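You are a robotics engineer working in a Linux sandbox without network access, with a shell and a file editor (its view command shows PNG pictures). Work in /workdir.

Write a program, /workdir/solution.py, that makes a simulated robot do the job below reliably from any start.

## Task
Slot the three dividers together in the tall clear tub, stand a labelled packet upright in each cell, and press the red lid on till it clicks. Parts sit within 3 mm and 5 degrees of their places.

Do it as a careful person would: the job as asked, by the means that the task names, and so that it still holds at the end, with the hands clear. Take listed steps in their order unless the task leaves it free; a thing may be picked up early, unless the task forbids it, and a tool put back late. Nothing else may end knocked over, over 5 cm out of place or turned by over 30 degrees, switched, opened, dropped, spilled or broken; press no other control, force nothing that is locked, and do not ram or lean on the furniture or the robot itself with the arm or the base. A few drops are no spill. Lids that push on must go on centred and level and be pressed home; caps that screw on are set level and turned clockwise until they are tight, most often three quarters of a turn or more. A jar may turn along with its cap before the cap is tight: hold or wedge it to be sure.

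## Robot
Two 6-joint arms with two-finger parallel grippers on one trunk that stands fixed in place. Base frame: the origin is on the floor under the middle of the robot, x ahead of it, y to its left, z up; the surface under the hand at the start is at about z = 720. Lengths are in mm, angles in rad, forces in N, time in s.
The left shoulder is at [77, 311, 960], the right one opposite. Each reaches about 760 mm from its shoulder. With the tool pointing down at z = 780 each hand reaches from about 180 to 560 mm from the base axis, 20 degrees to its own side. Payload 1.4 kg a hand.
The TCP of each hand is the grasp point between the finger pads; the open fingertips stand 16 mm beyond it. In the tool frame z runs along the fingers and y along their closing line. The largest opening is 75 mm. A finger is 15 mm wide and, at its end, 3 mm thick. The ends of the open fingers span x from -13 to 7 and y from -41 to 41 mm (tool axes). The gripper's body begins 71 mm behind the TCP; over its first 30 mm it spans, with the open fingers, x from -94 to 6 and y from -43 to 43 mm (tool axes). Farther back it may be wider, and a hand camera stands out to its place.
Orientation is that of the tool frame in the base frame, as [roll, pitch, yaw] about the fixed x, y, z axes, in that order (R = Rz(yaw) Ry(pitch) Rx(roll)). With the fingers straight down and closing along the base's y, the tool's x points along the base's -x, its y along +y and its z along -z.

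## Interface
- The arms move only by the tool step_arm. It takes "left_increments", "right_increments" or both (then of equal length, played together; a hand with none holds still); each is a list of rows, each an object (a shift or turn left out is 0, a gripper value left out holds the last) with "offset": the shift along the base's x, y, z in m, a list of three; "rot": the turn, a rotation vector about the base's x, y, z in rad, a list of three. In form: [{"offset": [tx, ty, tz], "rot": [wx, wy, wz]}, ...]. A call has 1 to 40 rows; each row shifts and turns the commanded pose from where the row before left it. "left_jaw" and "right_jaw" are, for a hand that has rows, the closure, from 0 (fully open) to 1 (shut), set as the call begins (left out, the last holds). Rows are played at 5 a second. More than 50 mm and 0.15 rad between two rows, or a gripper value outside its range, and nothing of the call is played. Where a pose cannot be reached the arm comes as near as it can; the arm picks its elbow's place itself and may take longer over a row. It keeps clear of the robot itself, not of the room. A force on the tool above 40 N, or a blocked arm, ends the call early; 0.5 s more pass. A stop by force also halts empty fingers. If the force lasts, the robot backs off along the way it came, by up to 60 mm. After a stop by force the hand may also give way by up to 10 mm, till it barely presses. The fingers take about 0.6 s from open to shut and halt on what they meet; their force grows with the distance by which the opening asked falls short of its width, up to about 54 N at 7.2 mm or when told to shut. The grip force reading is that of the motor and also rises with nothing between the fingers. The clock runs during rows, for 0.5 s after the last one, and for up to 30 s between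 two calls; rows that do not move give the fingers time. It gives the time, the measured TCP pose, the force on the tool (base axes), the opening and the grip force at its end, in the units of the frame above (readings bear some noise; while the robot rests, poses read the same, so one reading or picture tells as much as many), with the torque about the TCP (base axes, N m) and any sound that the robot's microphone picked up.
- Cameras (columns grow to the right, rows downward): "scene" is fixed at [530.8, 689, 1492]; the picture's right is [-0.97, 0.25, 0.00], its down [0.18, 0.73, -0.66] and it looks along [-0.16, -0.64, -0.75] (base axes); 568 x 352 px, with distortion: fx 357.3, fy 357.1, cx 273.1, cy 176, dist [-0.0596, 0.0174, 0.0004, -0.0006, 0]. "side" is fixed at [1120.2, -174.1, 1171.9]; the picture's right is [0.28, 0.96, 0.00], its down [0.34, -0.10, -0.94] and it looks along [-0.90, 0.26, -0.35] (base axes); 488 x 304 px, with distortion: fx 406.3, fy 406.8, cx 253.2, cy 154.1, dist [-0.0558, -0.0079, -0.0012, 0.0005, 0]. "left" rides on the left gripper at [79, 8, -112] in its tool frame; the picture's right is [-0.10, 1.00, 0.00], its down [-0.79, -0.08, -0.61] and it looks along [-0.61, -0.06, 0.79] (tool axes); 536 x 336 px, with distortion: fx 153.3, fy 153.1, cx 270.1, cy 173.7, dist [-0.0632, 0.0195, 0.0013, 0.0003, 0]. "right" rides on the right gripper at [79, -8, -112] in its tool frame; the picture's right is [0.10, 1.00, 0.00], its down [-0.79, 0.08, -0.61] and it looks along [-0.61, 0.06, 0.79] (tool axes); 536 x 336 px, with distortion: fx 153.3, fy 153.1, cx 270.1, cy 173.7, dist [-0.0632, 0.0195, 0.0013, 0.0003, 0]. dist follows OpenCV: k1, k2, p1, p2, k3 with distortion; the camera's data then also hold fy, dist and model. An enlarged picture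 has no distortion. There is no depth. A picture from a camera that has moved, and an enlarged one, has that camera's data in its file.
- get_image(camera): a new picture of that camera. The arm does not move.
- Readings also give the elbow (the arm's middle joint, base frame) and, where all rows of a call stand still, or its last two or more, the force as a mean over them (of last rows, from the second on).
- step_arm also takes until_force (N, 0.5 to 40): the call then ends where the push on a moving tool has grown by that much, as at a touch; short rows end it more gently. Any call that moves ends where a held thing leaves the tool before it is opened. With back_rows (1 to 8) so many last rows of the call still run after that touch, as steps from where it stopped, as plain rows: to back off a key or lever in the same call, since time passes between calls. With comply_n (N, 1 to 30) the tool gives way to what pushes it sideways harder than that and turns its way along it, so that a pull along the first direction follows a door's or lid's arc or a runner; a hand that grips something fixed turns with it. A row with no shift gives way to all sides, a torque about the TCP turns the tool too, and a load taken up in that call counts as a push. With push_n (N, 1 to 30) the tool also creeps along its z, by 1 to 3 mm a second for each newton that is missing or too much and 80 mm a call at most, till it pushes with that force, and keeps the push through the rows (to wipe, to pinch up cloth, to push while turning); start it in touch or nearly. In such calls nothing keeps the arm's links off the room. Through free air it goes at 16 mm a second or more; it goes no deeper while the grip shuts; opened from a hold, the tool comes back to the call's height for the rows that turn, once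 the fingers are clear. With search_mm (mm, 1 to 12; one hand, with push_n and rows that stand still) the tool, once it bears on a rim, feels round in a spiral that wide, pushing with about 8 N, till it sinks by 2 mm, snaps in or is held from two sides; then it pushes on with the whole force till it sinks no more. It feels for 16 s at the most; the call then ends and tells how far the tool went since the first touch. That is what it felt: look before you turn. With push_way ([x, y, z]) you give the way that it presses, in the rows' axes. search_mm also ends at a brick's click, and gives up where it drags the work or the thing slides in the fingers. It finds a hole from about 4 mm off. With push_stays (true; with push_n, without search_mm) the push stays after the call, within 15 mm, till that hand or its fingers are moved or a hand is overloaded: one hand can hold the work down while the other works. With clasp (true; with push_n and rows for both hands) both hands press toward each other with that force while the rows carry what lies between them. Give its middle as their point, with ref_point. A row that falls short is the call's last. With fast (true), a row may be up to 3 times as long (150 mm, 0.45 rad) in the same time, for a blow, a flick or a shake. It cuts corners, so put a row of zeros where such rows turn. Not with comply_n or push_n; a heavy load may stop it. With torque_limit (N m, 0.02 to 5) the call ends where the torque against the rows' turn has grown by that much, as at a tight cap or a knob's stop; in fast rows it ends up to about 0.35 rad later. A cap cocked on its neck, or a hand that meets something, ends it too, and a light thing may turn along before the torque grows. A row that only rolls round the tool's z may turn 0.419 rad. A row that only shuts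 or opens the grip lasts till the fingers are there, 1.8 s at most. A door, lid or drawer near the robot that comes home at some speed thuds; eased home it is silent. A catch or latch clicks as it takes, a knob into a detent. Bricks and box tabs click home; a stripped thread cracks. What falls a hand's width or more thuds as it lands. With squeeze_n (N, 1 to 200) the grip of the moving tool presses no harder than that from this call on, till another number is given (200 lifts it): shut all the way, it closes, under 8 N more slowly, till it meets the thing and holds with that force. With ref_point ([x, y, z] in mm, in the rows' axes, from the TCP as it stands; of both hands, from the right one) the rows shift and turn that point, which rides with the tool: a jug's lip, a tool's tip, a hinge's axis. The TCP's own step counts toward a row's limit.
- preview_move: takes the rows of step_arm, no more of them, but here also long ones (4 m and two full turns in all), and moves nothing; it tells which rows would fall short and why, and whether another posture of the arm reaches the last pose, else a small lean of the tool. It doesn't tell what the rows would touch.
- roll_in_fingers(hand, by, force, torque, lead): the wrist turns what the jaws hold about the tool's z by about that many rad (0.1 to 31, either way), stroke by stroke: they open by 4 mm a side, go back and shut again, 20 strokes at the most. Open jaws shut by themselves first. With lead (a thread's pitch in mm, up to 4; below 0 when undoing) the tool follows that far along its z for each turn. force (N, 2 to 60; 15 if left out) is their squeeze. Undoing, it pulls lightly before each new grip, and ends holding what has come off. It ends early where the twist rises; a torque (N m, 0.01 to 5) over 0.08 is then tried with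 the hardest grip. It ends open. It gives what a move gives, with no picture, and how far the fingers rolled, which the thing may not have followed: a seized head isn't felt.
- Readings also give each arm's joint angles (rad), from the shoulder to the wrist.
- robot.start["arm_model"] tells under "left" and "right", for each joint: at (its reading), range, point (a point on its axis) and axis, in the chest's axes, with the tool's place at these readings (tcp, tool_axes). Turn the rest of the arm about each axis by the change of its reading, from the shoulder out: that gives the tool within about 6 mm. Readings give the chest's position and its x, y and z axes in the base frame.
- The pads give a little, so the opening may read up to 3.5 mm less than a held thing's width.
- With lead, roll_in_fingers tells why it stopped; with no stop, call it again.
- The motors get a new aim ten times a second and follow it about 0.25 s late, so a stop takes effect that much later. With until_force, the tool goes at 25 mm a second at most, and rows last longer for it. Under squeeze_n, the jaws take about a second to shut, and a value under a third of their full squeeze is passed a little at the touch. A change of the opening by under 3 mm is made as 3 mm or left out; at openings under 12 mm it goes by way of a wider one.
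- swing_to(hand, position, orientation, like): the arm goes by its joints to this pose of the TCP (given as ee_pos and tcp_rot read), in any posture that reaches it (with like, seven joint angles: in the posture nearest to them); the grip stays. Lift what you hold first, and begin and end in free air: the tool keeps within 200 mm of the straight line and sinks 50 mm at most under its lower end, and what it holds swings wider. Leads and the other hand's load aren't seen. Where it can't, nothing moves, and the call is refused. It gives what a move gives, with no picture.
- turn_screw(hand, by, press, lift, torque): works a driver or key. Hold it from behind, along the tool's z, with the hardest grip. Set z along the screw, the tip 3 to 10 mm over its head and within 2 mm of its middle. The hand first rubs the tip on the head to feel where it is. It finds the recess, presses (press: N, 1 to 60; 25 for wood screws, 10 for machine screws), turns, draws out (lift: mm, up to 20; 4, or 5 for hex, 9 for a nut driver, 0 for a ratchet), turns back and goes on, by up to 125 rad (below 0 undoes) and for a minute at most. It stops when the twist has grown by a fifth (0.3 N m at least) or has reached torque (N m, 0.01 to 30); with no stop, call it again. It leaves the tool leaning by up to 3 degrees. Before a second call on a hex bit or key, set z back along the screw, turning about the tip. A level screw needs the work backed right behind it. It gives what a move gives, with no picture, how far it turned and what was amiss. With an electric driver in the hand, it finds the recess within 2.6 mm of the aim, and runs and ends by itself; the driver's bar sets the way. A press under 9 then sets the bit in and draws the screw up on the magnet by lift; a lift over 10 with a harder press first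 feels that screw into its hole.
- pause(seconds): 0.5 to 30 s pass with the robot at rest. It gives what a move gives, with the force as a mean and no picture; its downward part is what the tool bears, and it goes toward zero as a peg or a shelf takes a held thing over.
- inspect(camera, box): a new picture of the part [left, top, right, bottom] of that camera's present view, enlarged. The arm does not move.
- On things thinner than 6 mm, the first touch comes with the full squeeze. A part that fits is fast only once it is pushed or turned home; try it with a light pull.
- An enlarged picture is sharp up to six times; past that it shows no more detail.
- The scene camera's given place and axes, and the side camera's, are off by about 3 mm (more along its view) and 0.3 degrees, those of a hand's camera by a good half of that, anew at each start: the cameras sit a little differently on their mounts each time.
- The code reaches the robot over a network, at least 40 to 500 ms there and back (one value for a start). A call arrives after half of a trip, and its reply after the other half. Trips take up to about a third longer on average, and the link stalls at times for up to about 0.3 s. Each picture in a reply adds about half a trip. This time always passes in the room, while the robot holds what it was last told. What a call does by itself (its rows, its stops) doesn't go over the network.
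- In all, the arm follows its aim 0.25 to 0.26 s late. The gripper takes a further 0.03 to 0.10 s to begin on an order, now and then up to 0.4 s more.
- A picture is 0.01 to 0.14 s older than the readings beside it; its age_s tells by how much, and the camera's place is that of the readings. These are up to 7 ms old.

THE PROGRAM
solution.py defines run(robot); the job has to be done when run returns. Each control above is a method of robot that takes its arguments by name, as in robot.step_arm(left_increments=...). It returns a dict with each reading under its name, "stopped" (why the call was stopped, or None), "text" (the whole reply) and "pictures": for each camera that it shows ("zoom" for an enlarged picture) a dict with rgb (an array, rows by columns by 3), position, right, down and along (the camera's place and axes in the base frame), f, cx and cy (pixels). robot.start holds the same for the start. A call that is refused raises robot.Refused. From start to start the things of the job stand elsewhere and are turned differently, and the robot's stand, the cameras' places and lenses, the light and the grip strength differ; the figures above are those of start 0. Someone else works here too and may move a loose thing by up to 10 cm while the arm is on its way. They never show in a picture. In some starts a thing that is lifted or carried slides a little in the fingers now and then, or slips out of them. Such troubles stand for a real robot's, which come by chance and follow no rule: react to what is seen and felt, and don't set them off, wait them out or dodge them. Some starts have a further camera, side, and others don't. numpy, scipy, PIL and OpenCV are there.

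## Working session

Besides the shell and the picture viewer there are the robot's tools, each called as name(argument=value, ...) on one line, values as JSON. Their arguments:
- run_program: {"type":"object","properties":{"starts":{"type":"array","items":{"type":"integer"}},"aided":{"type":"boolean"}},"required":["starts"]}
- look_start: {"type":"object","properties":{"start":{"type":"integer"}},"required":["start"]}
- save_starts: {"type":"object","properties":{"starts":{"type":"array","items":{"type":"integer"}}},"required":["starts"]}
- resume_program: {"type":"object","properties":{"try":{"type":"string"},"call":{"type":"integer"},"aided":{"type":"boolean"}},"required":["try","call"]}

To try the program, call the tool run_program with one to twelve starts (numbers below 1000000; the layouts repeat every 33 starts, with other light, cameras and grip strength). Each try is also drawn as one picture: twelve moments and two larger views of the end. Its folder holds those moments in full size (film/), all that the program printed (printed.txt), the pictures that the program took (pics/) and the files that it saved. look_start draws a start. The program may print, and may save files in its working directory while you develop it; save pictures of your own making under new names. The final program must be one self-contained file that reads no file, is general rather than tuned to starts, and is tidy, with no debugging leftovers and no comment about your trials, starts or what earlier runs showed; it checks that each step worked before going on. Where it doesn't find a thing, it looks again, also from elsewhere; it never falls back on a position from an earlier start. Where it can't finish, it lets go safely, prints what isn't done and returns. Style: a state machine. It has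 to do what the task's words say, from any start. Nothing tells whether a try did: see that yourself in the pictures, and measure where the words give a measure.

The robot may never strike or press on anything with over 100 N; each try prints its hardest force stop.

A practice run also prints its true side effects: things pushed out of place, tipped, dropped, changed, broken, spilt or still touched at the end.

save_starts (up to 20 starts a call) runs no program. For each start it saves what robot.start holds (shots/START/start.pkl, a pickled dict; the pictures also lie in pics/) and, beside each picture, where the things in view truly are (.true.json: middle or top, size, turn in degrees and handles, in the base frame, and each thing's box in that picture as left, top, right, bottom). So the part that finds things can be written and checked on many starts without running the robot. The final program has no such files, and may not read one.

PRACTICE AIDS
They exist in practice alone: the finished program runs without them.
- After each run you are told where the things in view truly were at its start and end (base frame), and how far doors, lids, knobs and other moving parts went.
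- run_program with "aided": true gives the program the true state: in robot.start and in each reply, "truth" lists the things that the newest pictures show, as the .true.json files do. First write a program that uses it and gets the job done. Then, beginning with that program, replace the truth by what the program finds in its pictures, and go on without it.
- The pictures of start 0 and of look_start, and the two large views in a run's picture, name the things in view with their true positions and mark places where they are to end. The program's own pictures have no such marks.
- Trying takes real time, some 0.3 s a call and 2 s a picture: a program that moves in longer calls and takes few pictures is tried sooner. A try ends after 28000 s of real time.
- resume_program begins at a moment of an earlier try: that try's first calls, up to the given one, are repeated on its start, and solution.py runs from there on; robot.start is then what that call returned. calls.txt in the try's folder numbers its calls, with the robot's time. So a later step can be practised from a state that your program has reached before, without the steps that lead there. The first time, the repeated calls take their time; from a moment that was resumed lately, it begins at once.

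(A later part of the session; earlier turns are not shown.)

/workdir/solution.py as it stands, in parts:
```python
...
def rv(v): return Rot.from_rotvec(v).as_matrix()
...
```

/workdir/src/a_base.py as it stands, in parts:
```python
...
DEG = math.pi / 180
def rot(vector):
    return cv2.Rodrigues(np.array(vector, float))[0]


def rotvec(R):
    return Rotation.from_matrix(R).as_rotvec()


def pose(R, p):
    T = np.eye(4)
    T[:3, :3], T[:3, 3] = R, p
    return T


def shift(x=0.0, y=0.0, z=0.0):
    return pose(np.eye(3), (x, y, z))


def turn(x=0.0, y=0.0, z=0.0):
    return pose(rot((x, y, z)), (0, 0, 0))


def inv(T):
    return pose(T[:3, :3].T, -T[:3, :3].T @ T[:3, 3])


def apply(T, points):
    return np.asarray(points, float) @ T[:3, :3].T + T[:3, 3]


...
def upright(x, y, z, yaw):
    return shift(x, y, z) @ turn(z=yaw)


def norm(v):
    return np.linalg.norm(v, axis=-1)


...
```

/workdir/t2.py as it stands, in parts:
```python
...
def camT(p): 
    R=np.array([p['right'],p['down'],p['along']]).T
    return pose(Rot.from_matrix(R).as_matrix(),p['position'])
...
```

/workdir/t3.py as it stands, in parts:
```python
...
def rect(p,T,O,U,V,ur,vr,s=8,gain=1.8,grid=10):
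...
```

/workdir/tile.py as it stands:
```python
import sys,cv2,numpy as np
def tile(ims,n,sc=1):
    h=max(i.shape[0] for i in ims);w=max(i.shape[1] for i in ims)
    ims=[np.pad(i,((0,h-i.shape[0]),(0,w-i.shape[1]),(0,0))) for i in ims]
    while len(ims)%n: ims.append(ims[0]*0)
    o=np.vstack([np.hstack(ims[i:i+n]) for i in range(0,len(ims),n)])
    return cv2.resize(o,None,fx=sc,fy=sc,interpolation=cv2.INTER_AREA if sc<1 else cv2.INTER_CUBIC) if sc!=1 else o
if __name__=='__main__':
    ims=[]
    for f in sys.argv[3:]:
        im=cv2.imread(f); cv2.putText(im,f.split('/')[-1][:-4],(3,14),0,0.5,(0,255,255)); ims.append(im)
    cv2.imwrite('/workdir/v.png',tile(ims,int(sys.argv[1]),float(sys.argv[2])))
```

```bash
cd /workdir; cat > src/d_kin.py <<'E'

# ---------------------------------------------------------------- arm geometry

JOINTS = [0, 1, 3, 4, 5, 6]
DOWN = pose(np.diag([-1.0, 1.0, -1.0]), (0, 0, 0))


class Linkage:
    """Forward and inverse kinematics of one arm, from the robot's own description."""

    def __init__(self, model, chest):
        self.zero = np.array(model["at"])[JOINTS]
        self.low, self.high = np.array(model["range"])[JOINTS].T
        self.points = p = np.array(model["point"])[JOINTS] + chest
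        self.axes = np.array(model["axis"])[JOINTS]
        self.axes /= norm(self.axes)[:, None]
        self.tool = pose(Rotation.from_matrix(np.array(model["tool_axes"]).T).as_matrix(), model["tcp"] + chest)
        self.sense = round(self.axes[0, 2])
        self.base = np.r_[p[0, :2], p[1, 2]]
        self.shoulder, self.upper, self.fore = norm(p[1] - self.base), norm(p[2] - p[1]), norm(p[3] - p[2])
        self.straight = self.zero[2] - math.acos((p[2] - p[1]) @ (p[3] - p[2]) / (self.upper * self.fore))
        wrist = p[4] + self.axes[4] * ((p[5] - p[4]) @ self.axes[4])
        self.neck, self.wrist = norm(wrist - p[3]), apply(inv(self.tool), wrist)

    def forward(self, q):
        """The tool's pose, and each joint's axis and a point on it."""
        T, axes, points = np.eye(4), [], []
        for axis, point, angle in zip(self.axes, self.points, q - self.zero):
            axes.append(T[:3, :3] @ axis)
            points.append(apply(T, point))
            R = rot(axis * angle)
            T = T @ pose(R, point - R @ point)
        return T @ self.tool, np.array(axes), np.array(points)

    def inverse(self, T):
        """Joint angles for poses (..., 4, 4); out of reach, the elbow comes out bent backward."""
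        x, z = T[..., :3, 0], T[..., :3, 2]
        w = T[..., :3, :3] @ self.wrist + T[..., :3, 3] - self.base
        bearing = np.arctan2(w[..., 1], w[..., 0])
        c, s = np.cos(bearing), np.sin(bearing)
        dip = np.arctan2(z[..., 0] * c + z[..., 1] * s, z[..., 2]) % (2 * math.pi)
        out, up = norm(w[..., :2]) - self.shoulder - self.neck * np.sin(dip), w[..., 2] - self.neck * np.cos(dip)
        cosine = (out ** 2 + up ** 2 - self.upper ** 2 - self.fore ** 2) / (2 * self.upper * self.fore)
        bend = np.arccos(np.clip(cosine, -1, 1))
        lift = np.arctan2(out, up) - np.arctan2(self.fore * np.sin(bend), self.upper + self.fore * np.cos(bend))
        elbow = bend + self.straight
        sway = math.pi / 2 - self.sense * np.arcsin(np.clip(z[..., 1] * c - z[..., 0] * s, -1, 1))
        inward = np.stack([c * np.cos(dip), s * np.cos(dip), -np.sin(dip)], -1)
        roll = self.sense * np.arctan2((np.cross(inward, x) * z).sum(-1), (inward * x).sum(-1))
        return np.stack([self.sense * bearing, lift, elbow - np.maximum(cosine - 1, 0), dip - lift - elbow,
                         sway, roll], -1)


def read_pose(reply, side):
    return pose(Rotation.from_euler("xyz", reply[side + "_tcp_rot"]).as_matrix(), reply[side + "_ee_pos"])


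def line(start, end, stride, swing):
    """Poses from start (left out) to end, at most stride mm and swing rad apart."""
    travel, angle = end[:3, 3] - start[:3, 3], rotvec(end[:3, :3] @ start[:3, :3].T)
    n = max(1, math.ceil(norm(travel) / stride), math.ceil(norm(angle) / swing))
    return np.array([pose(rot(angle * k / n) @ start[:3, :3], start[:3, 3] + travel * k / n) for k in range(1, n + 1)])

E
cat > dev/exp1.py <<'E'
import pickle
np.set_printoptions(precision=1,suppress=True,linewidth=200)
class A:
    def __init__(s,robot,side,log):
        s.robot,s.side,s.log=robot,side,log
        s.k=Linkage(robot.start['arm_model'][side],np.round(robot.start['chest position']))
        s.q=s.k.inverse(read_pose(robot.start,side));s.aim=s.q.copy()
        s.lead=np.array([[6,20,13,9,11,10],[-6,-20,-18,-9,-11,-10]])*1e-3
    def play(s,Q,**k):
        T=[s.k.forward(q)[0] for q in [s.aim,*Q]]
        rows=[{'offset':((b[:3,3]-a[:3,3])/1000).tolist(),'rot':rotvec(b[:3,:3]@a[:3,:3].T).tolist()} for a,b in zip(T,T[1:])]
        r=s.robot.step_arm(**{s.side+'_increments':rows},**k);s.aim=np.array(Q[-1]);q0=s.q
        s.q=s.k.inverse(read_pose(r,s.side));s.log.append((s.side,q0,np.array(Q),s.q,r));s.r=r
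        if r['stopped']: print('STOP',r['stopped'])
        return r
    def follow(s,Q,still=0,dead=.001,**k):
        Q=np.array(Q);d=np.diff(np.r_[[s.q],Q],axis=0)
        L=np.where(d>dead,s.lead[0],np.where(d<-dead,s.lead[1],s.lead.mean(0)))
        return s.play([s.q+L[0],*(Q+L),*[Q[-1]+L[-1]]*still],**k)
    def to(s,T,**k):
        q=s.k.inverse(T);n=int(np.abs(q-s.q).sum()/.09)+1;n=min(n,36)
        return s.follow(np.linspace(s.q,q,n+1)[1:],**k)
E
cat src/a_base.py src/d_kin.py dev/exp1.py > solution.py; cat >> solution.py <<'E'
def run(robot):
    log=[];a=A(robot,'right',log);b=A(robot,'left',log)
    b.to(upright(200,480,950,.9)@DOWN)
    for name,T in(('near',upright(380,-250,900,.5)@DOWN),('far',upright(580,-200,880,1.2)@turn(y=-.45)@DOWN)):
        a.to(T,still=3);q0=a.k.inverse(T);print(name,q0)
        for j in range(6):
            o=[]
            for d in [1]*7+[-1]*14+[1]*7:
                q=a.aim.copy();q[j]+=d*[.005,.01,.01,.007,.007,.007][j];qb=a.q
                a.play([q]);o.append('%d/%d'%(round((a.aim-a.q)[j]*1e3),round((a.q-qb)[j]*1e3)))
            print(j,' '.join(o))
        rng=np.random.default_rng(0)
        for t in range(8):
            T1=shift(*rng.normal(0,[3,3,3,3,10,10,10,10][t],3))@T@turn(*rng.normal(0,.01,3));o=''
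            for it in range(3):
                a.follow(a.k.inverse(line(a.k.forward(a.q)[0],T1,5,.03)),dead=.002)
                o+=' | %s %s'%(((a.q-a.k.inverse(T1))*1e3).round().astype(int),a.k.forward(a.q)[0][:3,3]-T1[:3,3])
            print(o)
    for e in(.8,.7,.6,.5,.4):
        q=np.array([.2,1.45-e/2-.1,e,1.0,1.57,0]);a.to(a.k.forward(q)[0],still=3);print(e,(a.q-q)*1e3,a.k.forward(q)[0][:3,3],a.r['right_ee_pos'])
    a.to(upright(380,-250,900,.5)@DOWN,still=3);print((a.aim-a.q)*1e3)
    pickle.dump(log,open('log.pkl','wb'))
E
```

```text
(no output)
```

run_program(starts=[4])

```text
start 4: the program ran to its end; ended at 482 s after 393 calls; force stops 0; side effects: none; picture: runs/006_start4/film.png
truly, at the start (base frame, mm): tall clear tub middle [483.0, -111.0, 770.0], turned -176.0 degrees; short divider middle [513.0, 35.0, 766.0], turned -15.0 degrees; long divider middle [521.0, 62.0, 766.0], turned -15.0 degrees; long divider middle [506.0, 8.0, 766.0], turned -15.0 degrees; yellow label packet middle [353.0, -233.0, 764.0], turned -72.0 degrees; yellow label packet middle [373.0, -331.0, 764.0], turned 77.0 degrees; yellow label packet middle [361.0, -125.0, 764.0], turned 62.0 degrees; yellow label packet middle [429.0, -240.0, 764.0], turned -135.0 degrees; yellow label packet middle [524.0, -264.0, 764.0], turned 123.0 degrees; yellow label packet middle [442.0, -318.0, 764.0], turned 32.0 degrees; red tub lid middle [465.0, 206.0, 736.0], turned -113.0 degrees; divider rest middle [513.0, 35.0, 734.0], turned -105.0 degrees; flour scoop middle [650.0, -230.0, 736.0], turned -86.0 degrees; small zip bag middle [632.0, 32.0, 722.0]
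truly, at the end (base frame, mm): tall clear tub middle [483.0, -111.0, 770.0], turned -176.0 degrees; short divider middle [513.0, 35.0, 766.0], turned -15.0 degrees; long divider middle [521.0, 62.0, 766.0], turned -15.0 degrees; long divider middle [506.0, 8.0, 766.0], turned -15.0 degrees; yellow label packet middle [353.0, -233.0, 764.0], turned -72.0 degrees; yellow label packet middle [373.0, -331.0, 764.0], turned 77.0 degrees; yellow label packet middle [361.0, -125.0, 764.0], turned 62.0 degrees; yellow label packet middle [429.0, -240.0, 764.0], turned -135.0 degrees; yellow label packet middle [524.0, -264.0, 764.0], turned 123.0 degrees; yellow label packet middle [442.0, -318.0, 764.0], turned 32.0 degrees; red tub lid middle [465.0, 206.0, 736.0], turned -113.0 degrees; flour scoop middle [650.0, -230.0, 736.0], turned -86.0 degrees; divider rest middle [513.0, 35.0, 734.0], turned -105.0 degrees; kitchen scale tare button middle [724.0, -115.0, 739.0], slid to -0.0 (shut 0.0, open 2.0); small zip bag middle [632.0, 32.0, 722.0]
truly, parts that move: kitchen scale tare button slides from 0 (shut) to 2 (open) mm: -0 at the start, -0 to -0 on the way, -0 at the end
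1.  -1.1 -0.5]
far [ 0.1  1.   0.7  1.2  1.2 -1. ]
0 -4/1 -2/2 1/2 4/2 5/4 4/6 6/3 0/1 -2/-2 -4/-3 -9/0 -6/-8 -6/-5 -8/-3 -7/-6 -7/-4 -9/-3 -8/-6 -8/-5 -8/-5 -8/-5 -3/0 -2/4 2/1 5/2 4/6 6/3 6/5
1 27/-1 36/1 42/3 33/19 18/25 26/2 35/0 18/7 7/1 -4/1 -13/-1 -21/-2 -28/-3 -30/-8 -23/-17 -33/0 -42/-2 -38/-13 -30/-19 -16/-24 -27/0 -18/1 -7/-1 3/0 15/-2 23/2 25/9 38/-4
2 -24/13 -17/3 -7/0 -8/11 4/-3 -4/18 -5/12 -11/-5 -19/-1 -32/3 -25/-17 -33/-2 -31/-13 -16/-24 -35/9 -38/-8 -23/-25 -37/4 -36/-10 -34/-13 -33/-11 -23/0 -16/4 -13/6 -33/31 -19/-4 -12/3 -5/2
3 19/1 22/4 24/6 20/10 23/4 23/7 16/14 9/0 0/1 -9/2 -18/3 -21/-5 -22/-6 -17/-12 -15/-9 -20/-2 -18/-9 -12/-13 -9/-10 -13/-3 -4/-16 6/-3 17/-4 23/1 22/7 31/-2 13/25 22/-2
4 -5/1 1/1 9/0 11/5 11/6 12/6 13/6 3/4 -2/-2 -9/0 -16/0 -21/-3 -18/-10 -18/-6 -21/-4 -19/-9 -20/-6 -22/-5 -18/-11 -21/-5 -18/-9 -9/-2 -2/0 5/0 10/2 13/4 16/4 13/10
5 3/0 9/2 13/3 18/2 20/5 18/9 18/7 9/1 2/0 -3/-1 -9/-1 -15/-1 -14/-8 -11/-10 -9/-8 -14/-2 -13/-8 -13/-6 -13/-7 -18/-2 -15/-10 -6/-2 -2/3 4/1 12/0 16/2 19/5 14/12
 | [-2  4  0  0 -3 -6] [-0.1 -0.7 -1.8] | [-1  4 -3  3 -1 -1] [-0.4 -0.5 -1.5] | [-1  1 18 -2 -1 -1] [-3.4 -0.9 -5.7]
 | [  1  -9   5 -14   5   4] [3.  0.3 3.4] | [ 0 -3 -1  0  5  3] [ 0.6 -0.9  1.6] | [ 1 -1  1 -1  6  0] [ 0.3 -0.6  0.1]
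 | [  1  16 -12  18   2   5] [-3.  -0.1 -5. ] | [-1 12  4  3  2  4] [-2.6 -1.1 -6.9] | [ 0  9  6 -1  2  5] [-2.  -0.8 -6. ]
 | [ 0 -4 -1 -4  3 -4] [ 1.9 -0.4  2.5] | [-2  0  1 -2  1 -2] [ 0.6 -1.4 -0.1] | [ 0  3 -7  2  2 -1] [ 1.  -0.2  0.2]
 | [  3 -24  43 -34   9   7] [1.2 0.1 1.1] | [  3 -21  36 -25   9   2] [ 0.5 -0.1  1.4] | [ -1 -18  31 -23   6   2] [ 1.  -1.4  1. ]
 | [-2  9  7 -1 -9 -7] [-2.1  0.2 -6.2] | [-1  5  2 -1  0 -3] [-0.4 -0.7 -2.8] | [-2  0  9 -6 -1 -1] [-0.5 -1.2 -2.6]
 | [ 1  5 -8 -2  7 -4] [ 2.1 -0.4 -0.6] | [ 1  1  0 -1  6  0] [ 0.2 -0.7 -0.7] | [ 0  4 -3  4  5  0] [-0.3 -1.  -1.1]
 | [  -2 -112  210 -122   -2   -7] [ 3.7 -0.4 11.4] | [ -3 -93 176 -97  -2  -7] [ 2.3 -1.   9.9] | [ -2 -95 183 -98  -2  -5] [ 1.3 -0.9  9.1]
0.8 [-1.4 15.  -9.3 12.8  0.  -0.9] [ 586.7 -193.2  890. ] [584.9, -194.3, 884.4]
0.7 [-2.5 -5.9  4.8  2.7  0.9 -1. ] [ 604.6 -189.6  894.5] [603.7, -191.3, 896.0]
0.6 [-0.1 -6.1  5.4  3.2  1.  -0.7] [ 621.1 -186.2  899.1] [619.8, -186.7, 900.5]
0.5 [ -2.1 -17.1  29.3 -11.6   0.   -0.6] [ 636.3 -183.1  903.9] [635.0, -184.6, 904.9]
0.4 [ -1.1   2.3 -10.9  19.2   0.4   0.3] [ 650.1 -180.3  908.9] [647.6, -181.5, 909.4]
[ -2.  -21.1   5.4  14.7  -0.5 -16.4]
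```

```bash
cd /workdir; sed 's/  */ /g' runs/006_start4/printed.txt | head -22
```

```text
near [ 0.2 0.4 1.7 1.1 1.6 -0.3]
0 -1/2 2/3 4/2 3/6 6/3 4/7 2/7 -2/-1 -3/-4 -7/-1 -9/-3 -9/-5 -7/-7 -8/-4 -9/-4 -11/-3 -12/-4 -10/-7 -6/-9 -7/-4 -8/-4 -3/0 1/1 4/2 6/3 10/1 6/9 5/6
1 19/2 17/12 18/9 13/15 21/2 15/15 20/5 6/4 -3/-1 -12/-1 -21/-1 -24/-7 -27/-8 -26/-11 -28/-8 -27/-11 -21/-15 -26/-5 -24/-12 -24/-10 -24/-10 -13/-1 -4/1 5/1 16/0 16/10 15/11 23/2
2 6/4 11/5 13/7 10/13 8/12 17/1 13/14 3/0 -8/1 -17/-1 -12/-15 -20/-2 -13/-17 -15/-8 -14/-11 -12/-12 -9/-13 -18/-1 -23/-5 -29/-4 -18/-21 -8/1 1/1 11/0 15/6 7/17 9/8 10/9
3 6/0 12/1 12/6 15/4 11/10 14/5 13/7 5/2 0/-2 -5/-2 -12/0 -12/-7 -13/-6 -17/-3 -21/-4 -17/-11 -17/-7 -13/-11 -15/-5 -18/-4 -9/-16 2/-4 7/2 13/1 16/5 19/4 18/8 14/12
4 9/3 12/4 15/4 16/6 17/6 17/8 17/6 9/1 3/-1 -4/0 -9/-2 -10/-6 -16/-1 -17/-6 -17/-7 -14/-9 -14/-7 -16/-5 -17/-6 -17/-7 -16/-7 -5/-4 1/1 6/2 13/0 15/5 16/5 16/7
5 2/2 8/0 11/5 12/6 9/10 8/9 11/4 0/3 -7/0 -11/-3 -14/-4 -15/-7 -17/-5 -18/-6 -15/-10 -16/-5 -17/-6 -18/-6 -13/-12 -16/-4 -15/-8 -8/0 -2/1 5/1 11/0 13/6 14/6 13/8
 | [-2 11 -7 -2 -6 -4] [ 1.9 0.5 -2.2] | [ 2 10 -4 2 0 -1] [ 0.1 0.6 -2. ] | [ 1 8 -2 -2 -2 -1] [ 0.5 0.5 -2. ]
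 | [ 0 8 -1 0 6 0] [ 0.1 -1.1 -2.1] | [-1 7 -5 0 3 1] [ 1.2 -0.4 -1.1] | [ 1 6 -4 0 3 1] [ 1. -0.1 -1. ]
 | [-1 6 -4 7 -2 5] [-1.1 0.1 -0.8] | [0 4 0 2 0 2] [-0.7 -0.2 -1.1] | [-1 2 0 2 0 0] [-0.4 -0.3 -0.6]
 | [-2 3 -1 -3 -6 -6] [ 0.8 0.3 -1.1] | [-4 4 -7 2 -2 -1] [ 1.4 -0.7 0.1] | [ 0 2 -5 1 -3 -3] [1.1 0.5 0.5]
 | [ 1 -3 3 4 2 5] [-1.9 -0.3 0.5] | [ 1 -1 -1 3 1 1] [-0.5 -0.1 0.5] | [ 0 -2 0 2 1 2] [-0.5 -0.1 0.6]
 | [ 1 6 -6 4 -3 -1] [ 0.5 0.7 -0.4] | [ 1 7 -6 5 -2 0] [ 0.1 0.5 -0.5] | [ 1 5 -5 5 -2 -2] [-0.2 0.6 -0.5]
 | [-1 -5 4 -5 -1 -4] [ 0.2 -0.2 0.3] | [ 0 6 -2 1 -1 1] [ 0.1 0.2 -1.2] | [-1 5 -1 -1 -1 0] [ 0.2 -0. -1.3]
 | [ -7 -4 13 -13 6 -5] [ 0.3 -3.5 -1.9] | [-3 2 1 -2 2 -2] [ 0.3 -1.3 -0.8] | [-2 4 -4 1 2 -3] [ 1. -1.1 -0.5]
far [ 0.1 1. 0.7 1.2 1.2 -1. ]
0 -4/1 -2/2 1/2 4/2 5/4 4/6 6/3 0/1 -2/-2 -4/-3 -9/0 -6/-8 -6/-5 -8/-3 -7/-6 -7/-4 -9/-3 -8/-6 -8/-5 -8/-5 -8/-5 -3/0 -2/4 2/1 5/2 4/6 6/3 6/5
1 27/-1 36/1 42/3 33/19 18/25 26/2 35/0 18/7 7/1 -4/1 -13/-1 -21/-2 -28/-3 -30/-8 -23/-17 -33/0 -42/-2 -38/-13 -30/-19 -16/-24 -27/0 -18/1 -7/-1 3/0 15/-2 23/2 25/9 38/-4
2 -24/13 -17/3 -7/0 -8/11 4/-3 -4/18 -5/12 -11/-5 -19/-1 -32/3 -25/-17 -33/-2 -31/-13 -16/-24 -35/9 -38/-8 -23/-25 -37/4 -36/-10 -34/-13 -33/-11 -23/0 -16/4 -13/6 -33/31 -19/-4 -12/3 -5/2
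3 19/1 22/4 24/6 20/10 23/4 23/7 16/14 9/0 0/1 -9/2 -18/3 -21/-5 -22/-6 -17/-12 -15/-9 -20/-2 -18/-9 -12/-13 -9/-10 -13/-3 -4/-16 6/-3 17/-4 23/1 22/7 31/-2 13/25 22/-2
4 -5/1 1/1 9/0 11/5 11/6 12/6 13/6 3/4 -2/-2 -9/0 -16/0 -21/-3 -18/-10 -18/-6 -21/-4 -19/-9 -20/-6 -22/-5 -18/-11 -21/-5 -18/-9 -9/-2 -2/0 5/0 10/2 13/4 16/4 13/10
5 3/0 9/2 13/3 18/2 20/5 18/9 18/7 9/1 2/0 -3/-1 -9/-1 -15/-1 -14/-8 -11/-10 -9/-8 -14/-2 -13/-8 -13/-6 -13/-7 -18/-2 -15/-10 -6/-2 -2/3 4/1 12/0 16/2 19/5 14/12
```

```bash
cd /workdir; cat src/a_base.py src/d_kin.py dev/exp1.py > solution.py; cat >> solution.py <<'E'
def run(robot):
    log=[];b=A(robot,'left',log);p=robot.start['pictures']['side'];out=[]
    P=np.array([430,280,930.]);d=p['position']-(P+[0,0,70]);d/=norm(d)
    z=np.array([0,0,-1.])+d*d[2];z/=norm(z)
    for y,jaws in((d,[1]),(np.cross(z,-d),[1,.6,0])):
        T=pose(np.array([np.cross(y,z),y,z]).T,P);print(b.k.inverse(T));b.to(T,still=3)
        for j in jaws:
            r=b.play([b.aim]*5,left_jaw=j);print(r['left_finger_gap'])
            c=apply(T,[-10,0,-80])-p['position'];u,v=p['cx']+p['f']*(c@p['right'])/(c@p['along']),p['cy']+p['f']*(c@p['down'])/(c@p['along'])
            h=110*p['f']/norm(c)
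            out.append((r,robot.inspect(camera='side',box=[int(max(0,u-h)),int(max(0,v-h)),int(min(488,u+h)),int(min(304,v+h))])['pictures']['zoom'],robot.inspect(camera='left',box=[170,130,370,255])['pictures']['zoom']))
    print(robot.preview_move(left_increments=[{'offset':[0,0,0]}]))
    print(robot.preview_move(left_increments=[{'offset':[.4,0,0]}]))
    pickle.dump(out,open('log.pkl','wb'))
E
cat > t10.py <<'E'
exec(open('t3.py').read().split("\nif __name__")[0])
out=pickle.load(open('runs/007_start4/log.pkl','rb'));ims=[]
for i,(r,p,_) in enumerate(out):
    T=read_pose(r,'left')
    ims.append(rect(p,camT(p),T[:3,3],T[:3,0 if i==0 else 1],-T[:3,2],(-120,110) if i==0 else (-110,110),(-30,190),2.6,2.0,20))
cv2.imwrite('v.png',tile(ims,2))
E
```

```text
(no output)
```

run_program(starts=[4])

```text
start 4: the program ran to its end; ended at 27 s after 16 calls; force stops 0; side effects: none; picture: runs/007_start4/film.png
truly, at the start (base frame, mm): tall clear tub middle [483.0, -111.0, 770.0], turned -176.0 degrees; short divider middle [513.0, 35.0, 766.0], turned -15.0 degrees; long divider middle [521.0, 62.0, 766.0], turned -15.0 degrees; long divider middle [506.0, 8.0, 766.0], turned -15.0 degrees; yellow label packet middle [353.0, -233.0, 764.0], turned -72.0 degrees; yellow label packet middle [373.0, -331.0, 764.0], turned 77.0 degrees; yellow label packet middle [361.0, -125.0, 764.0], turned 62.0 degrees; yellow label packet middle [429.0, -240.0, 764.0], turned -135.0 degrees; yellow label packet middle [524.0, -264.0, 764.0], turned 123.0 degrees; yellow label packet middle [442.0, -318.0, 764.0], turned 32.0 degrees; red tub lid middle [465.0, 206.0, 736.0], turned -113.0 degrees; divider rest middle [513.0, 35.0, 734.0], turned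 -105.0 degrees; flour scoop middle [650.0, -230.0, 736.0], turned -86.0 degrees; small zip bag middle [632.0, 32.0, 722.0]
truly, at the end (base frame, mm): tall clear tub middle [483.0, -111.0, 770.0], turned -176.0 degrees; short divider middle [513.0, 35.0, 766.0], turned -15.0 degrees; long divider middle [521.0, 62.0, 766.0], turned -15.0 degrees; long divider middle [506.0, 8.0, 766.0], turned -15.0 degrees; yellow label packet middle [353.0, -233.0, 764.0], turned -72.0 degrees; yellow label packet middle [373.0, -331.0, 764.0], turned 77.0 degrees; yellow label packet middle [361.0, -125.0, 764.0], turned 62.0 degrees; yellow label packet middle [429.0, -240.0, 764.0], turned -135.0 degrees; yellow label packet middle [524.0, -264.0, 764.0], turned 123.0 degrees; yellow label packet middle [442.0, -318.0, 764.0], turned 32.0 degrees; red tub lid middle [465.0, 206.0, 736.0], turned -113.0 degrees; small zip bag middle [635.0, 252.0, 722.0]; small zip bag middle [630.0, 142.0, 722.0]; divider rest middle [513.0, 35.0, 734.0], turned -105.0 degrees; small zip bag middle [632.0, 32.0, 722.0]; torn zip bag middle [726.0, 142.0, 722.0]
[ 0.2  0.5  1.4  1.2  1.8 -0.2]
0.0
[0.1 0.4 1.6 1.1 1.8 1.2]
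0.0
30.1
74.6
{'stopped': None, 'text': 'every row is in reach', 'every row is in reach': '', 'pictures': {}}
{'stopped': None, 'text': 'left hand would fall short: row 1 (row 1: joint 4 at its end (1 is at the shoulder); short by 275.0 mm and 0.0 rad; no clear posture reaches the last pose from here)', 'left hand would fall short': 'row 1 (row 1: joint 4 at its end (1 is at the shoulder); short by 275.0 mm and 0.0 rad; no clear posture reaches the last pose from here)', 'pictures': {}}
```

```bash
cd /workdir; rm v.png; python3 t10.py
```

```text
(no output)
```

View /workdir/v.png

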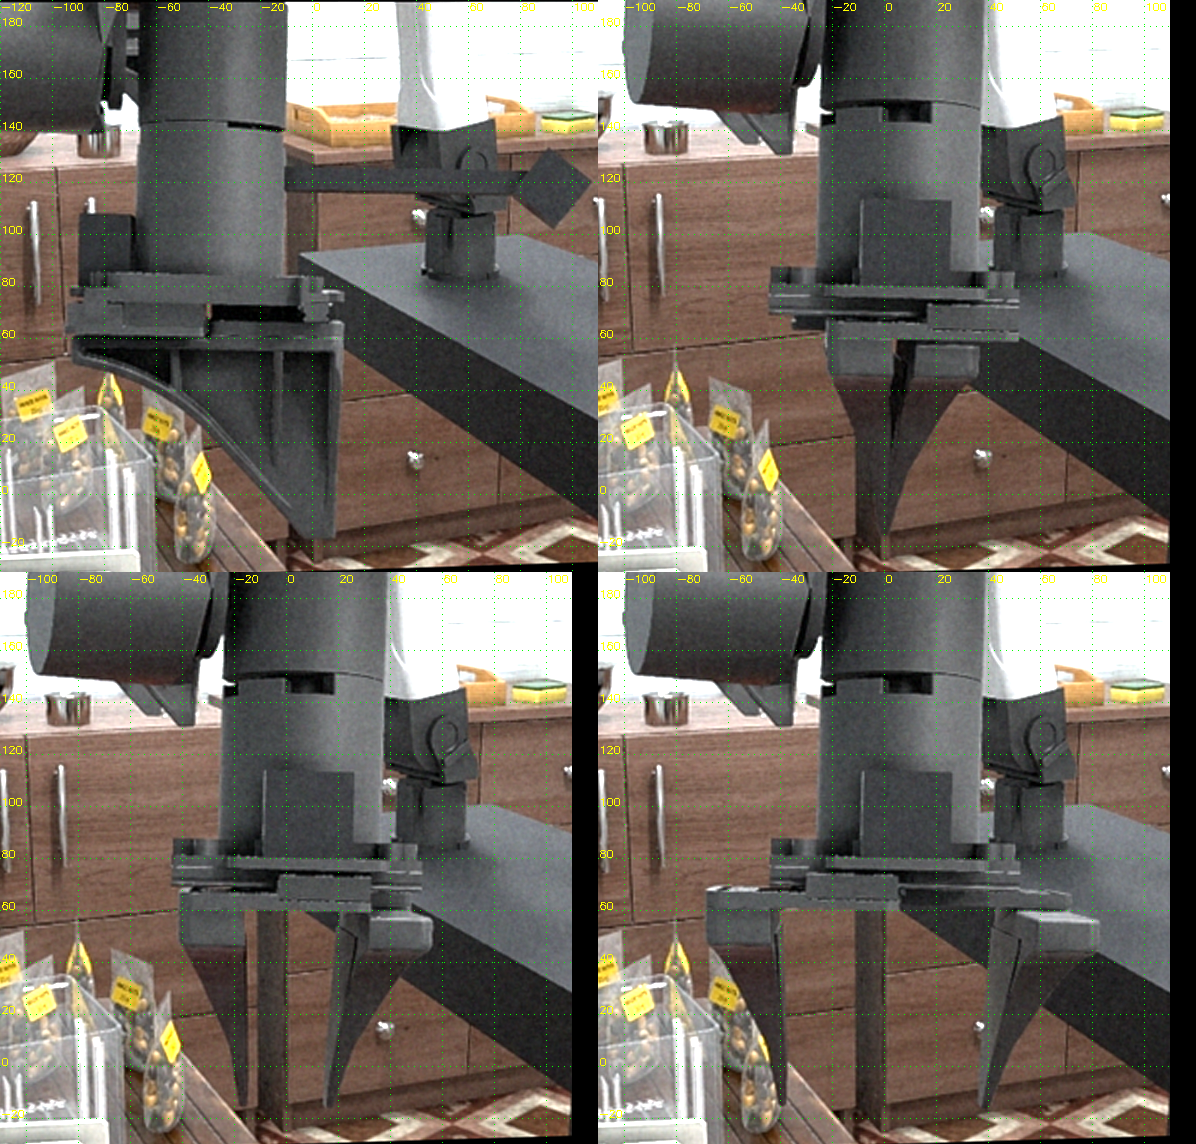

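```bash
cd /workdir; cat src/a_base.py src/d_kin.py dev/exp1.py > solution.py; cat >> solution.py <<'E'
def run(robot):
    log=[];a=A(robot,'right',log)
    B=upright(432,-92,720,-88*DEG);B2=upright(480,-145,720,-125*DEG)
    G=shift(71.5,0,97)@turn(z=math.pi/2)@turn(y=-.15)@DOWN
    def go(T,st=10,**k):
        r=a.follow(a.k.inverse(line(a.k.forward(a.q)[0],T,st,.08)),**k)
        print(r['right_ee_pos'],r['right_finger_gap'],r['right_grasp_force'],r['right_wrist_force'],(a.q-a.k.inverse(T))*1e3,[l for l in r['text'].split('\n') if not l.startswith(('left','right','chest','clock'))])
    def tr():
        print([(t['centre'],t['yaw'],t['tilt']) for t in robot.get_image(camera='scene')['truth'] if t['name']=='tall clear tub'])
    go(shift(z=50)@B@G,20,right_jaw=.6);go(B@G);go(B@G,still=6,right_jaw=1.0,squeeze_n=30);tr()
    go(shift(z=30)@B@G);tr();go(shift(z=30)@B2@G);tr();go(B2@G);tr();go(B2@G,still=4,right_jaw=.6);go(shift(z=50)@B2@G);tr()
E
```

```text
(no output)
```

run_program(starts=[2], aided=true)

```text
start 2: the program ran to its end; ended at 18 s after 13 calls; force stops 0; side effects: none; picture: runs/008_start2/film.png
truly, at the start (base frame, mm): tall clear tub middle [432.0, -92.0, 770.0], turned -88.0 degrees; short divider middle [414.0, 60.0, 766.0], turned -14.0 degrees; long divider middle [420.0, 87.0, 766.0], turned -14.0 degrees; long divider middle [407.0, 32.0, 766.0], turned -14.0 degrees; yellow label packet middle [305.0, -34.0, 764.0], turned 117.0 degrees; yellow label packet middle [434.0, -366.0, 764.0], turned 8.0 degrees; yellow label packet middle [319.0, -218.0, 764.0], turned -42.0 degrees; yellow label packet middle [515.0, -333.0, 764.0], turned 41.0 degrees; yellow label packet middle [593.0, -60.0,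 764.0], turned -168.0 degrees; yellow label packet middle [410.0, -274.0, 764.0], turned 86.0 degrees; red tub lid middle [421.0, 322.0, 736.0], turned 169.0 degrees; flour scoop middle [600.0, -230.0, 736.0], turned -86.0 degrees; divider rest middle [414.0, 60.0, 734.0], turned -104.0 degrees; small zip bag middle [582.0, 32.0, 722.0]; kitchen scale tare button middle [674.0, -115.0, 739.0], slid to -0.0 (shut 0.0, open 2.0)
truly, at the end (base frame, mm): tall clear tub middle [474.0, -142.0, 770.0], turned -122.0 degrees; short divider middle [414.0, 60.0, 766.0], turned -14.0 degrees; long divider middle [420.0, 87.0, 766.0], turned -14.0 degrees; long divider middle [407.0, 32.0, 766.0], turned -14.0 degrees; yellow label packet middle [305.0, -34.0, 764.0], turned 117.0 degrees; yellow label packet middle [434.0, -366.0, 764.0], turned 8.0 degrees; yellow label packet middle [319.0, -218.0, 764.0], turned -42.0 degrees; yellow label packet middle [515.0, -333.0, 764.0], turned 41.0 degrees; yellow label packet middle [593.0, -60.0, 764.0], turned -168.0 degrees; yellow label packet middle [410.0, -274.0, 764.0], turned 86.0 degrees; red tub lid middle [421.0, 322.0, 736.0], turned 169.0 degrees; flour scoop middle [600.0, -230.0, 736.0], turned -86.0 degrees; kitchen scale tare button middle [674.0, -115.0, 739.0], slid to -0.0 (shut 0.0, open 2.0); divider rest middle [414.0, 60.0, 734.0], turned -104.0 degrees; small zip bag middle [582.0, 32.0, 722.0]; kitchen scale middle [760.0, -60.0, 729.0], turned -90.0 degrees
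truly, parts that move: kitchen scale tare button slides from 0 (shut) to 2 (open) mm: -0 at the start, -0 to -0 on the way, -0 at the end
[429.3, -164.6, 866.0] 29.7 0.2 [-6.7, -3.1, -2.0] [ 0.3  0.9  3.7 16.6 -2.7  1.5] []
[431.0, -164.9, 817.3] 29.7 0.0 [-0.3, 0.2, 1.5] [-0.6 -0.1 -0.5 16.3  0.1  1.3] []
[434.8, -162.6, 817.4] 2.6 29.3 [-1.6, -0.7, 1.0] [-0.9 -0.3 -1.2 -0.5 -6.2  0.4] []
[([429.0, -91.0, 770.0], -85.0, 0)]
[435.3, -164.6, 843.2] 2.6 29.0 [-0.4, -0.2, -2.9] [ -1.5   4.    9.3 -16.1   4.7   0.7] []
[([428.0, -96.0, 793.0], -85.0, 2)]
[437.1, -205.0, 843.0] 2.6 29.3 [6.6, 2.0, -1.7] [ -0.2   8.6   3.4  -2.    2.7 -16.2] []
[([472.0, -144.0, 793.0], -122.0, 2)]
[437.7, -203.8, 819.2] 2.6 29.1 [0.6, 0.7, 2.8] [ 0.5 -1.3 -7.3 16.9  0.8  0.1] []
[([475.0, -142.0, 771.0], -122.0, 1)]
[438.8, -203.4, 816.9] 29.7 0.1 [1.4, 0.7, 2.3] [ 0.4  1.8 -2.5  3.1 -0.5 -0.6] []
[441.6, -202.7, 865.3] 29.7 0.0 [-0.3, -0.8, -3.0] [  0.3  15.2 -16.6   4.5  -1.2  -0.6] []
[([474.0, -142.0, 770.0], -122.0, 0)]
```

```bash
cd /workdir; cat src/a_base.py src/d_kin.py dev/exp1.py > solution.py; cat >> solution.py <<'E'
def run(robot):
    out=[]
    for cam in('scene','side'):
        p=robot.start['pictures'][cam];H,W=p['rgb'].shape[:2]
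        for t in robot.start['truth']:
            if t['name'] in('yellow label packet','red tub lid','short divider'):
                c=np.array(t['centre'])-p['position'];x,y=(c@p['right'])/(c@p['along']),(c@p['down'])/(c@p['along']);g=1+p['dist'][0]*(x*x+y*y)
                u,v=p['cx']+p['f']*x*g,p['cy']+p['f']*y*g
                h=max(H/12,(50 if 'packet' in t['name'] else 85)*p['f']/norm(c))
                try: out.append((t,cam,robot.inspect(camera=cam,box=[int(max(0,u-h)),int(max(0,v-h)),int(min(W,u+h)),int(min(H,v+h))])['pictures']['zoom']))
                except Exception as e: pass
    pickle.dump(out,open('log.pkl','wb'))
E
cat > t10.py <<'E'
exec(open('t3.py').read().split("\nif __name__")[0])
import glob
out=sum([pickle.load(open(f,'rb')) for f in sorted(glob.glob('runs/009_*/log.pkl'))],[]);ims=[];L=[]
for t,cam,p in out:
    B=pose(rv([0,0,np.radians(t['yaw'])]),[*t['centre'][:2],t['foot_top_z'][0]]);d=(p['position']-t['centre'])@B[:3,:3];d/=np.linalg.norm(d);L.append((t['name'],d,B,p))
for name,ax,n,ur,vr,s in(('packet',1,4,(-40,40),(-10,95),4.5),('packet',0,4,(-40,40),(-10,95),4.5),('lid',1,1,(-50,50),(-5,45),3.6),('lid',0,1,(-50,50),(-5,45),3.6),('short',0,2,(-50,50),(-25,70),3.6)):
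    for _,d,B,p in sorted([l for l in L if name in l[0]],key=lambda l:-abs(l[1][ax]))[:n]:
        print(name,d);O=B[:3,3]+B[:3,ax]*np.sign(d[ax])*{'packet':0,'lid':[30,7][ax],'short':52}[name]
        ims.append(rect(p,camT(p),O,B[:3,1-ax],B[:3,2],ur,vr,s,1.4))
cv2.imwrite('v.png',tile(ims,4)[:1300])
E
```

```text
(no output)
```

run_program(starts=[3,8], aided=true)

```text
start 3: the program ran to its end; ended at 4 s after 16 calls; force stops 0; side effects: none; picture: runs/009_start3/film.png
truly, at the start (base frame, mm): tall clear tub middle [426.0, -84.0, 770.0], turned -75.0 degrees; short divider middle [400.0, 58.0, 766.0], turned 0.0 degrees; long divider middle [400.0, 86.0, 766.0], turned 0.0 degrees; long divider middle [401.0, 30.0, 766.0], turned 0.0 degrees; yellow label packet middle [338.0, -213.0, 764.0], turned 151.0 degrees; yellow label packet middle [324.0, -282.0, 764.0], turned 38.0 degrees; yellow label packet middle [399.0, -279.0, 764.0], turned -88.0 degrees; yellow label packet middle [510.0, -226.0, 764.0], turned 55.0 degrees; yellow label packet middle [408.0, -359.0, 764.0], turned -170.0 degrees; yellow label packet middle [296.0, -110.0, 764.0], turned 37.0 degrees; red tub lid middle [403.0, 269.0, 736.0], turned 33.0 degrees; flour scoop middle [600.0, -230.0, 736.0], turned -86.0 degrees; divider rest middle [400.0, 58.0, 734.0], turned -90.0 degrees; small zip bag middle [585.0, 252.0, 722.0]; kitchen scale tare button middle [674.0, -115.0, 739.0], slid to -0.0 (shut 0.0, open 2.0); clear tub middle [651.0, 539.0, 747.0], turned -90.0 degrees
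truly, at the end (base frame, mm): tall clear tub middle [426.0, -84.0, 770.0], turned -75.0 degrees; short divider middle [400.0, 58.0, 766.0], turned 0.0 degrees; long divider middle [400.0, 86.0, 766.0], turned 0.0 degrees; long divider middle [401.0, 30.0, 766.0], turned 0.0 degrees; yellow label packet middle [338.0, -213.0, 764.0], turned 151.0 degrees; yellow label packet middle [324.0, -282.0, 764.0], turned 38.0 degrees; yellow label packet middle [399.0, -279.0, 764.0], turned -88.0 degrees; yellow label packet middle [510.0, -226.0, 764.0], turned 55.0 degrees; yellow label packet middle [408.0, -359.0, 764.0], turned -170.0 degrees; yellow label packet middle [296.0, -110.0, 764.0], turned 37.0 degrees; red tub lid middle [403.0, 269.0, 736.0], turned 33.0 degrees; flour scoop middle [600.0, -230.0, 736.0], turned -86.0 degrees; divider rest middle [400.0, 58.0, 734.0], turned -90.0 degrees; small zip bag middle [585.0, 252.0, 722.0]; kitchen scale tare button middle [674.0, -115.0, 739.0], slid to -0.0 (shut 0.0, open 2.0); clear tub middle [651.0, 539.0, 747.0], turned -90.0 degrees
truly, parts that move: kitchen scale tare button slides from 0 (shut) to 2 (open) mm: -0 at the start, -0 to -0 on the way, -0 at the end

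start 8: the program ran to its end; ended at 6 s after 16 calls; force stops 0; side effects: none; picture: runs/009_start8/film.png
truly, at the start (base frame, mm): tall clear tub middle [521.0, -98.0, 770.0], turned -97.0 degrees; short divider middle [447.0, 61.0, 766.0], turned 14.0 degrees; long divider middle [440.0, 88.0, 766.0], turned 14.0 degrees; long divider middle [453.0, 33.0, 766.0], turned 14.0 degrees; yellow label packet middle [359.0, -68.0, 764.0], turned -64.0 degrees; yellow label packet middle [435.0, -230.0, 764.0], turned 114.0 degrees; yellow label packet middle [358.0, -288.0, 764.0], turned 95.0 degrees; yellow label packet middle [457.0, -323.0, 764.0], turned 54.0 degrees; yellow label packet middle [572.0, -249.0, 764.0], turned -102.0 degrees; yellow label packet middle [519.0, -316.0, 764.0], turned 85.0 degrees; red tub lid middle [544.0, 241.0, 738.0], turned 36.0 degrees; divider rest middle [447.0, 61.0, 734.0], turned -76.0 degrees; small zip bag middle [630.0, 142.0, 722.0]; small zip bag middle [632.0, 32.0, 722.0]; small zip bag middle [639.0, 250.0, 722.0]
truly, at the end (base frame, mm): tall clear tub middle [521.0, -98.0, 770.0], turned -97.0 degrees; short divider middle [447.0, 61.0, 766.0], turned 14.0 degrees; long divider middle [440.0, 88.0, 766.0], turned 14.0 degrees; long divider middle [453.0, 33.0, 766.0], turned 14.0 degrees; yellow label packet middle [359.0, -68.0, 764.0], turned -64.0 degrees; yellow label packet middle [435.0, -230.0, 764.0], turned 114.0 degrees; yellow label packet middle [358.0, -288.0, 764.0], turned 95.0 degrees; yellow label packet middle [457.0, -323.0, 764.0], turned 54.0 degrees; yellow label packet middle [572.0, -249.0, 764.0], turned -102.0 degrees; yellow label packet middle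 [519.0, -316.0, 764.0], turned 85.0 degrees; red tub lid middle [544.0, 241.0, 738.0], turned 36.0 degrees; divider rest middle [447.0, 61.0, 734.0], turned -76.0 degrees; small zip bag middle [630.0, 142.0, 722.0]; small zip bag middle [632.0, 32.0, 722.0]; small zip bag middle [639.0, 250.0, 722.0]
```

```bash
cd /workdir; rm v.png; python3 t10.py
```

```text
packet [-0.02 -0.94  0.35]
packet [-0.15  0.89  0.43]
packet [ 0.35 -0.84  0.41]
packet [-0.54 -0.77  0.32]
packet [ 0.92 -0.04  0.39]
packet [0.91 0.18 0.36]
packet [0.88 0.3  0.36]
packet [0.87 0.36 0.33]
lid [-0.11 -0.66  0.74]
lid [0.84 0.22 0.49]
short [0.83 0.26 0.49]
short [0.52 0.75 0.41]
```

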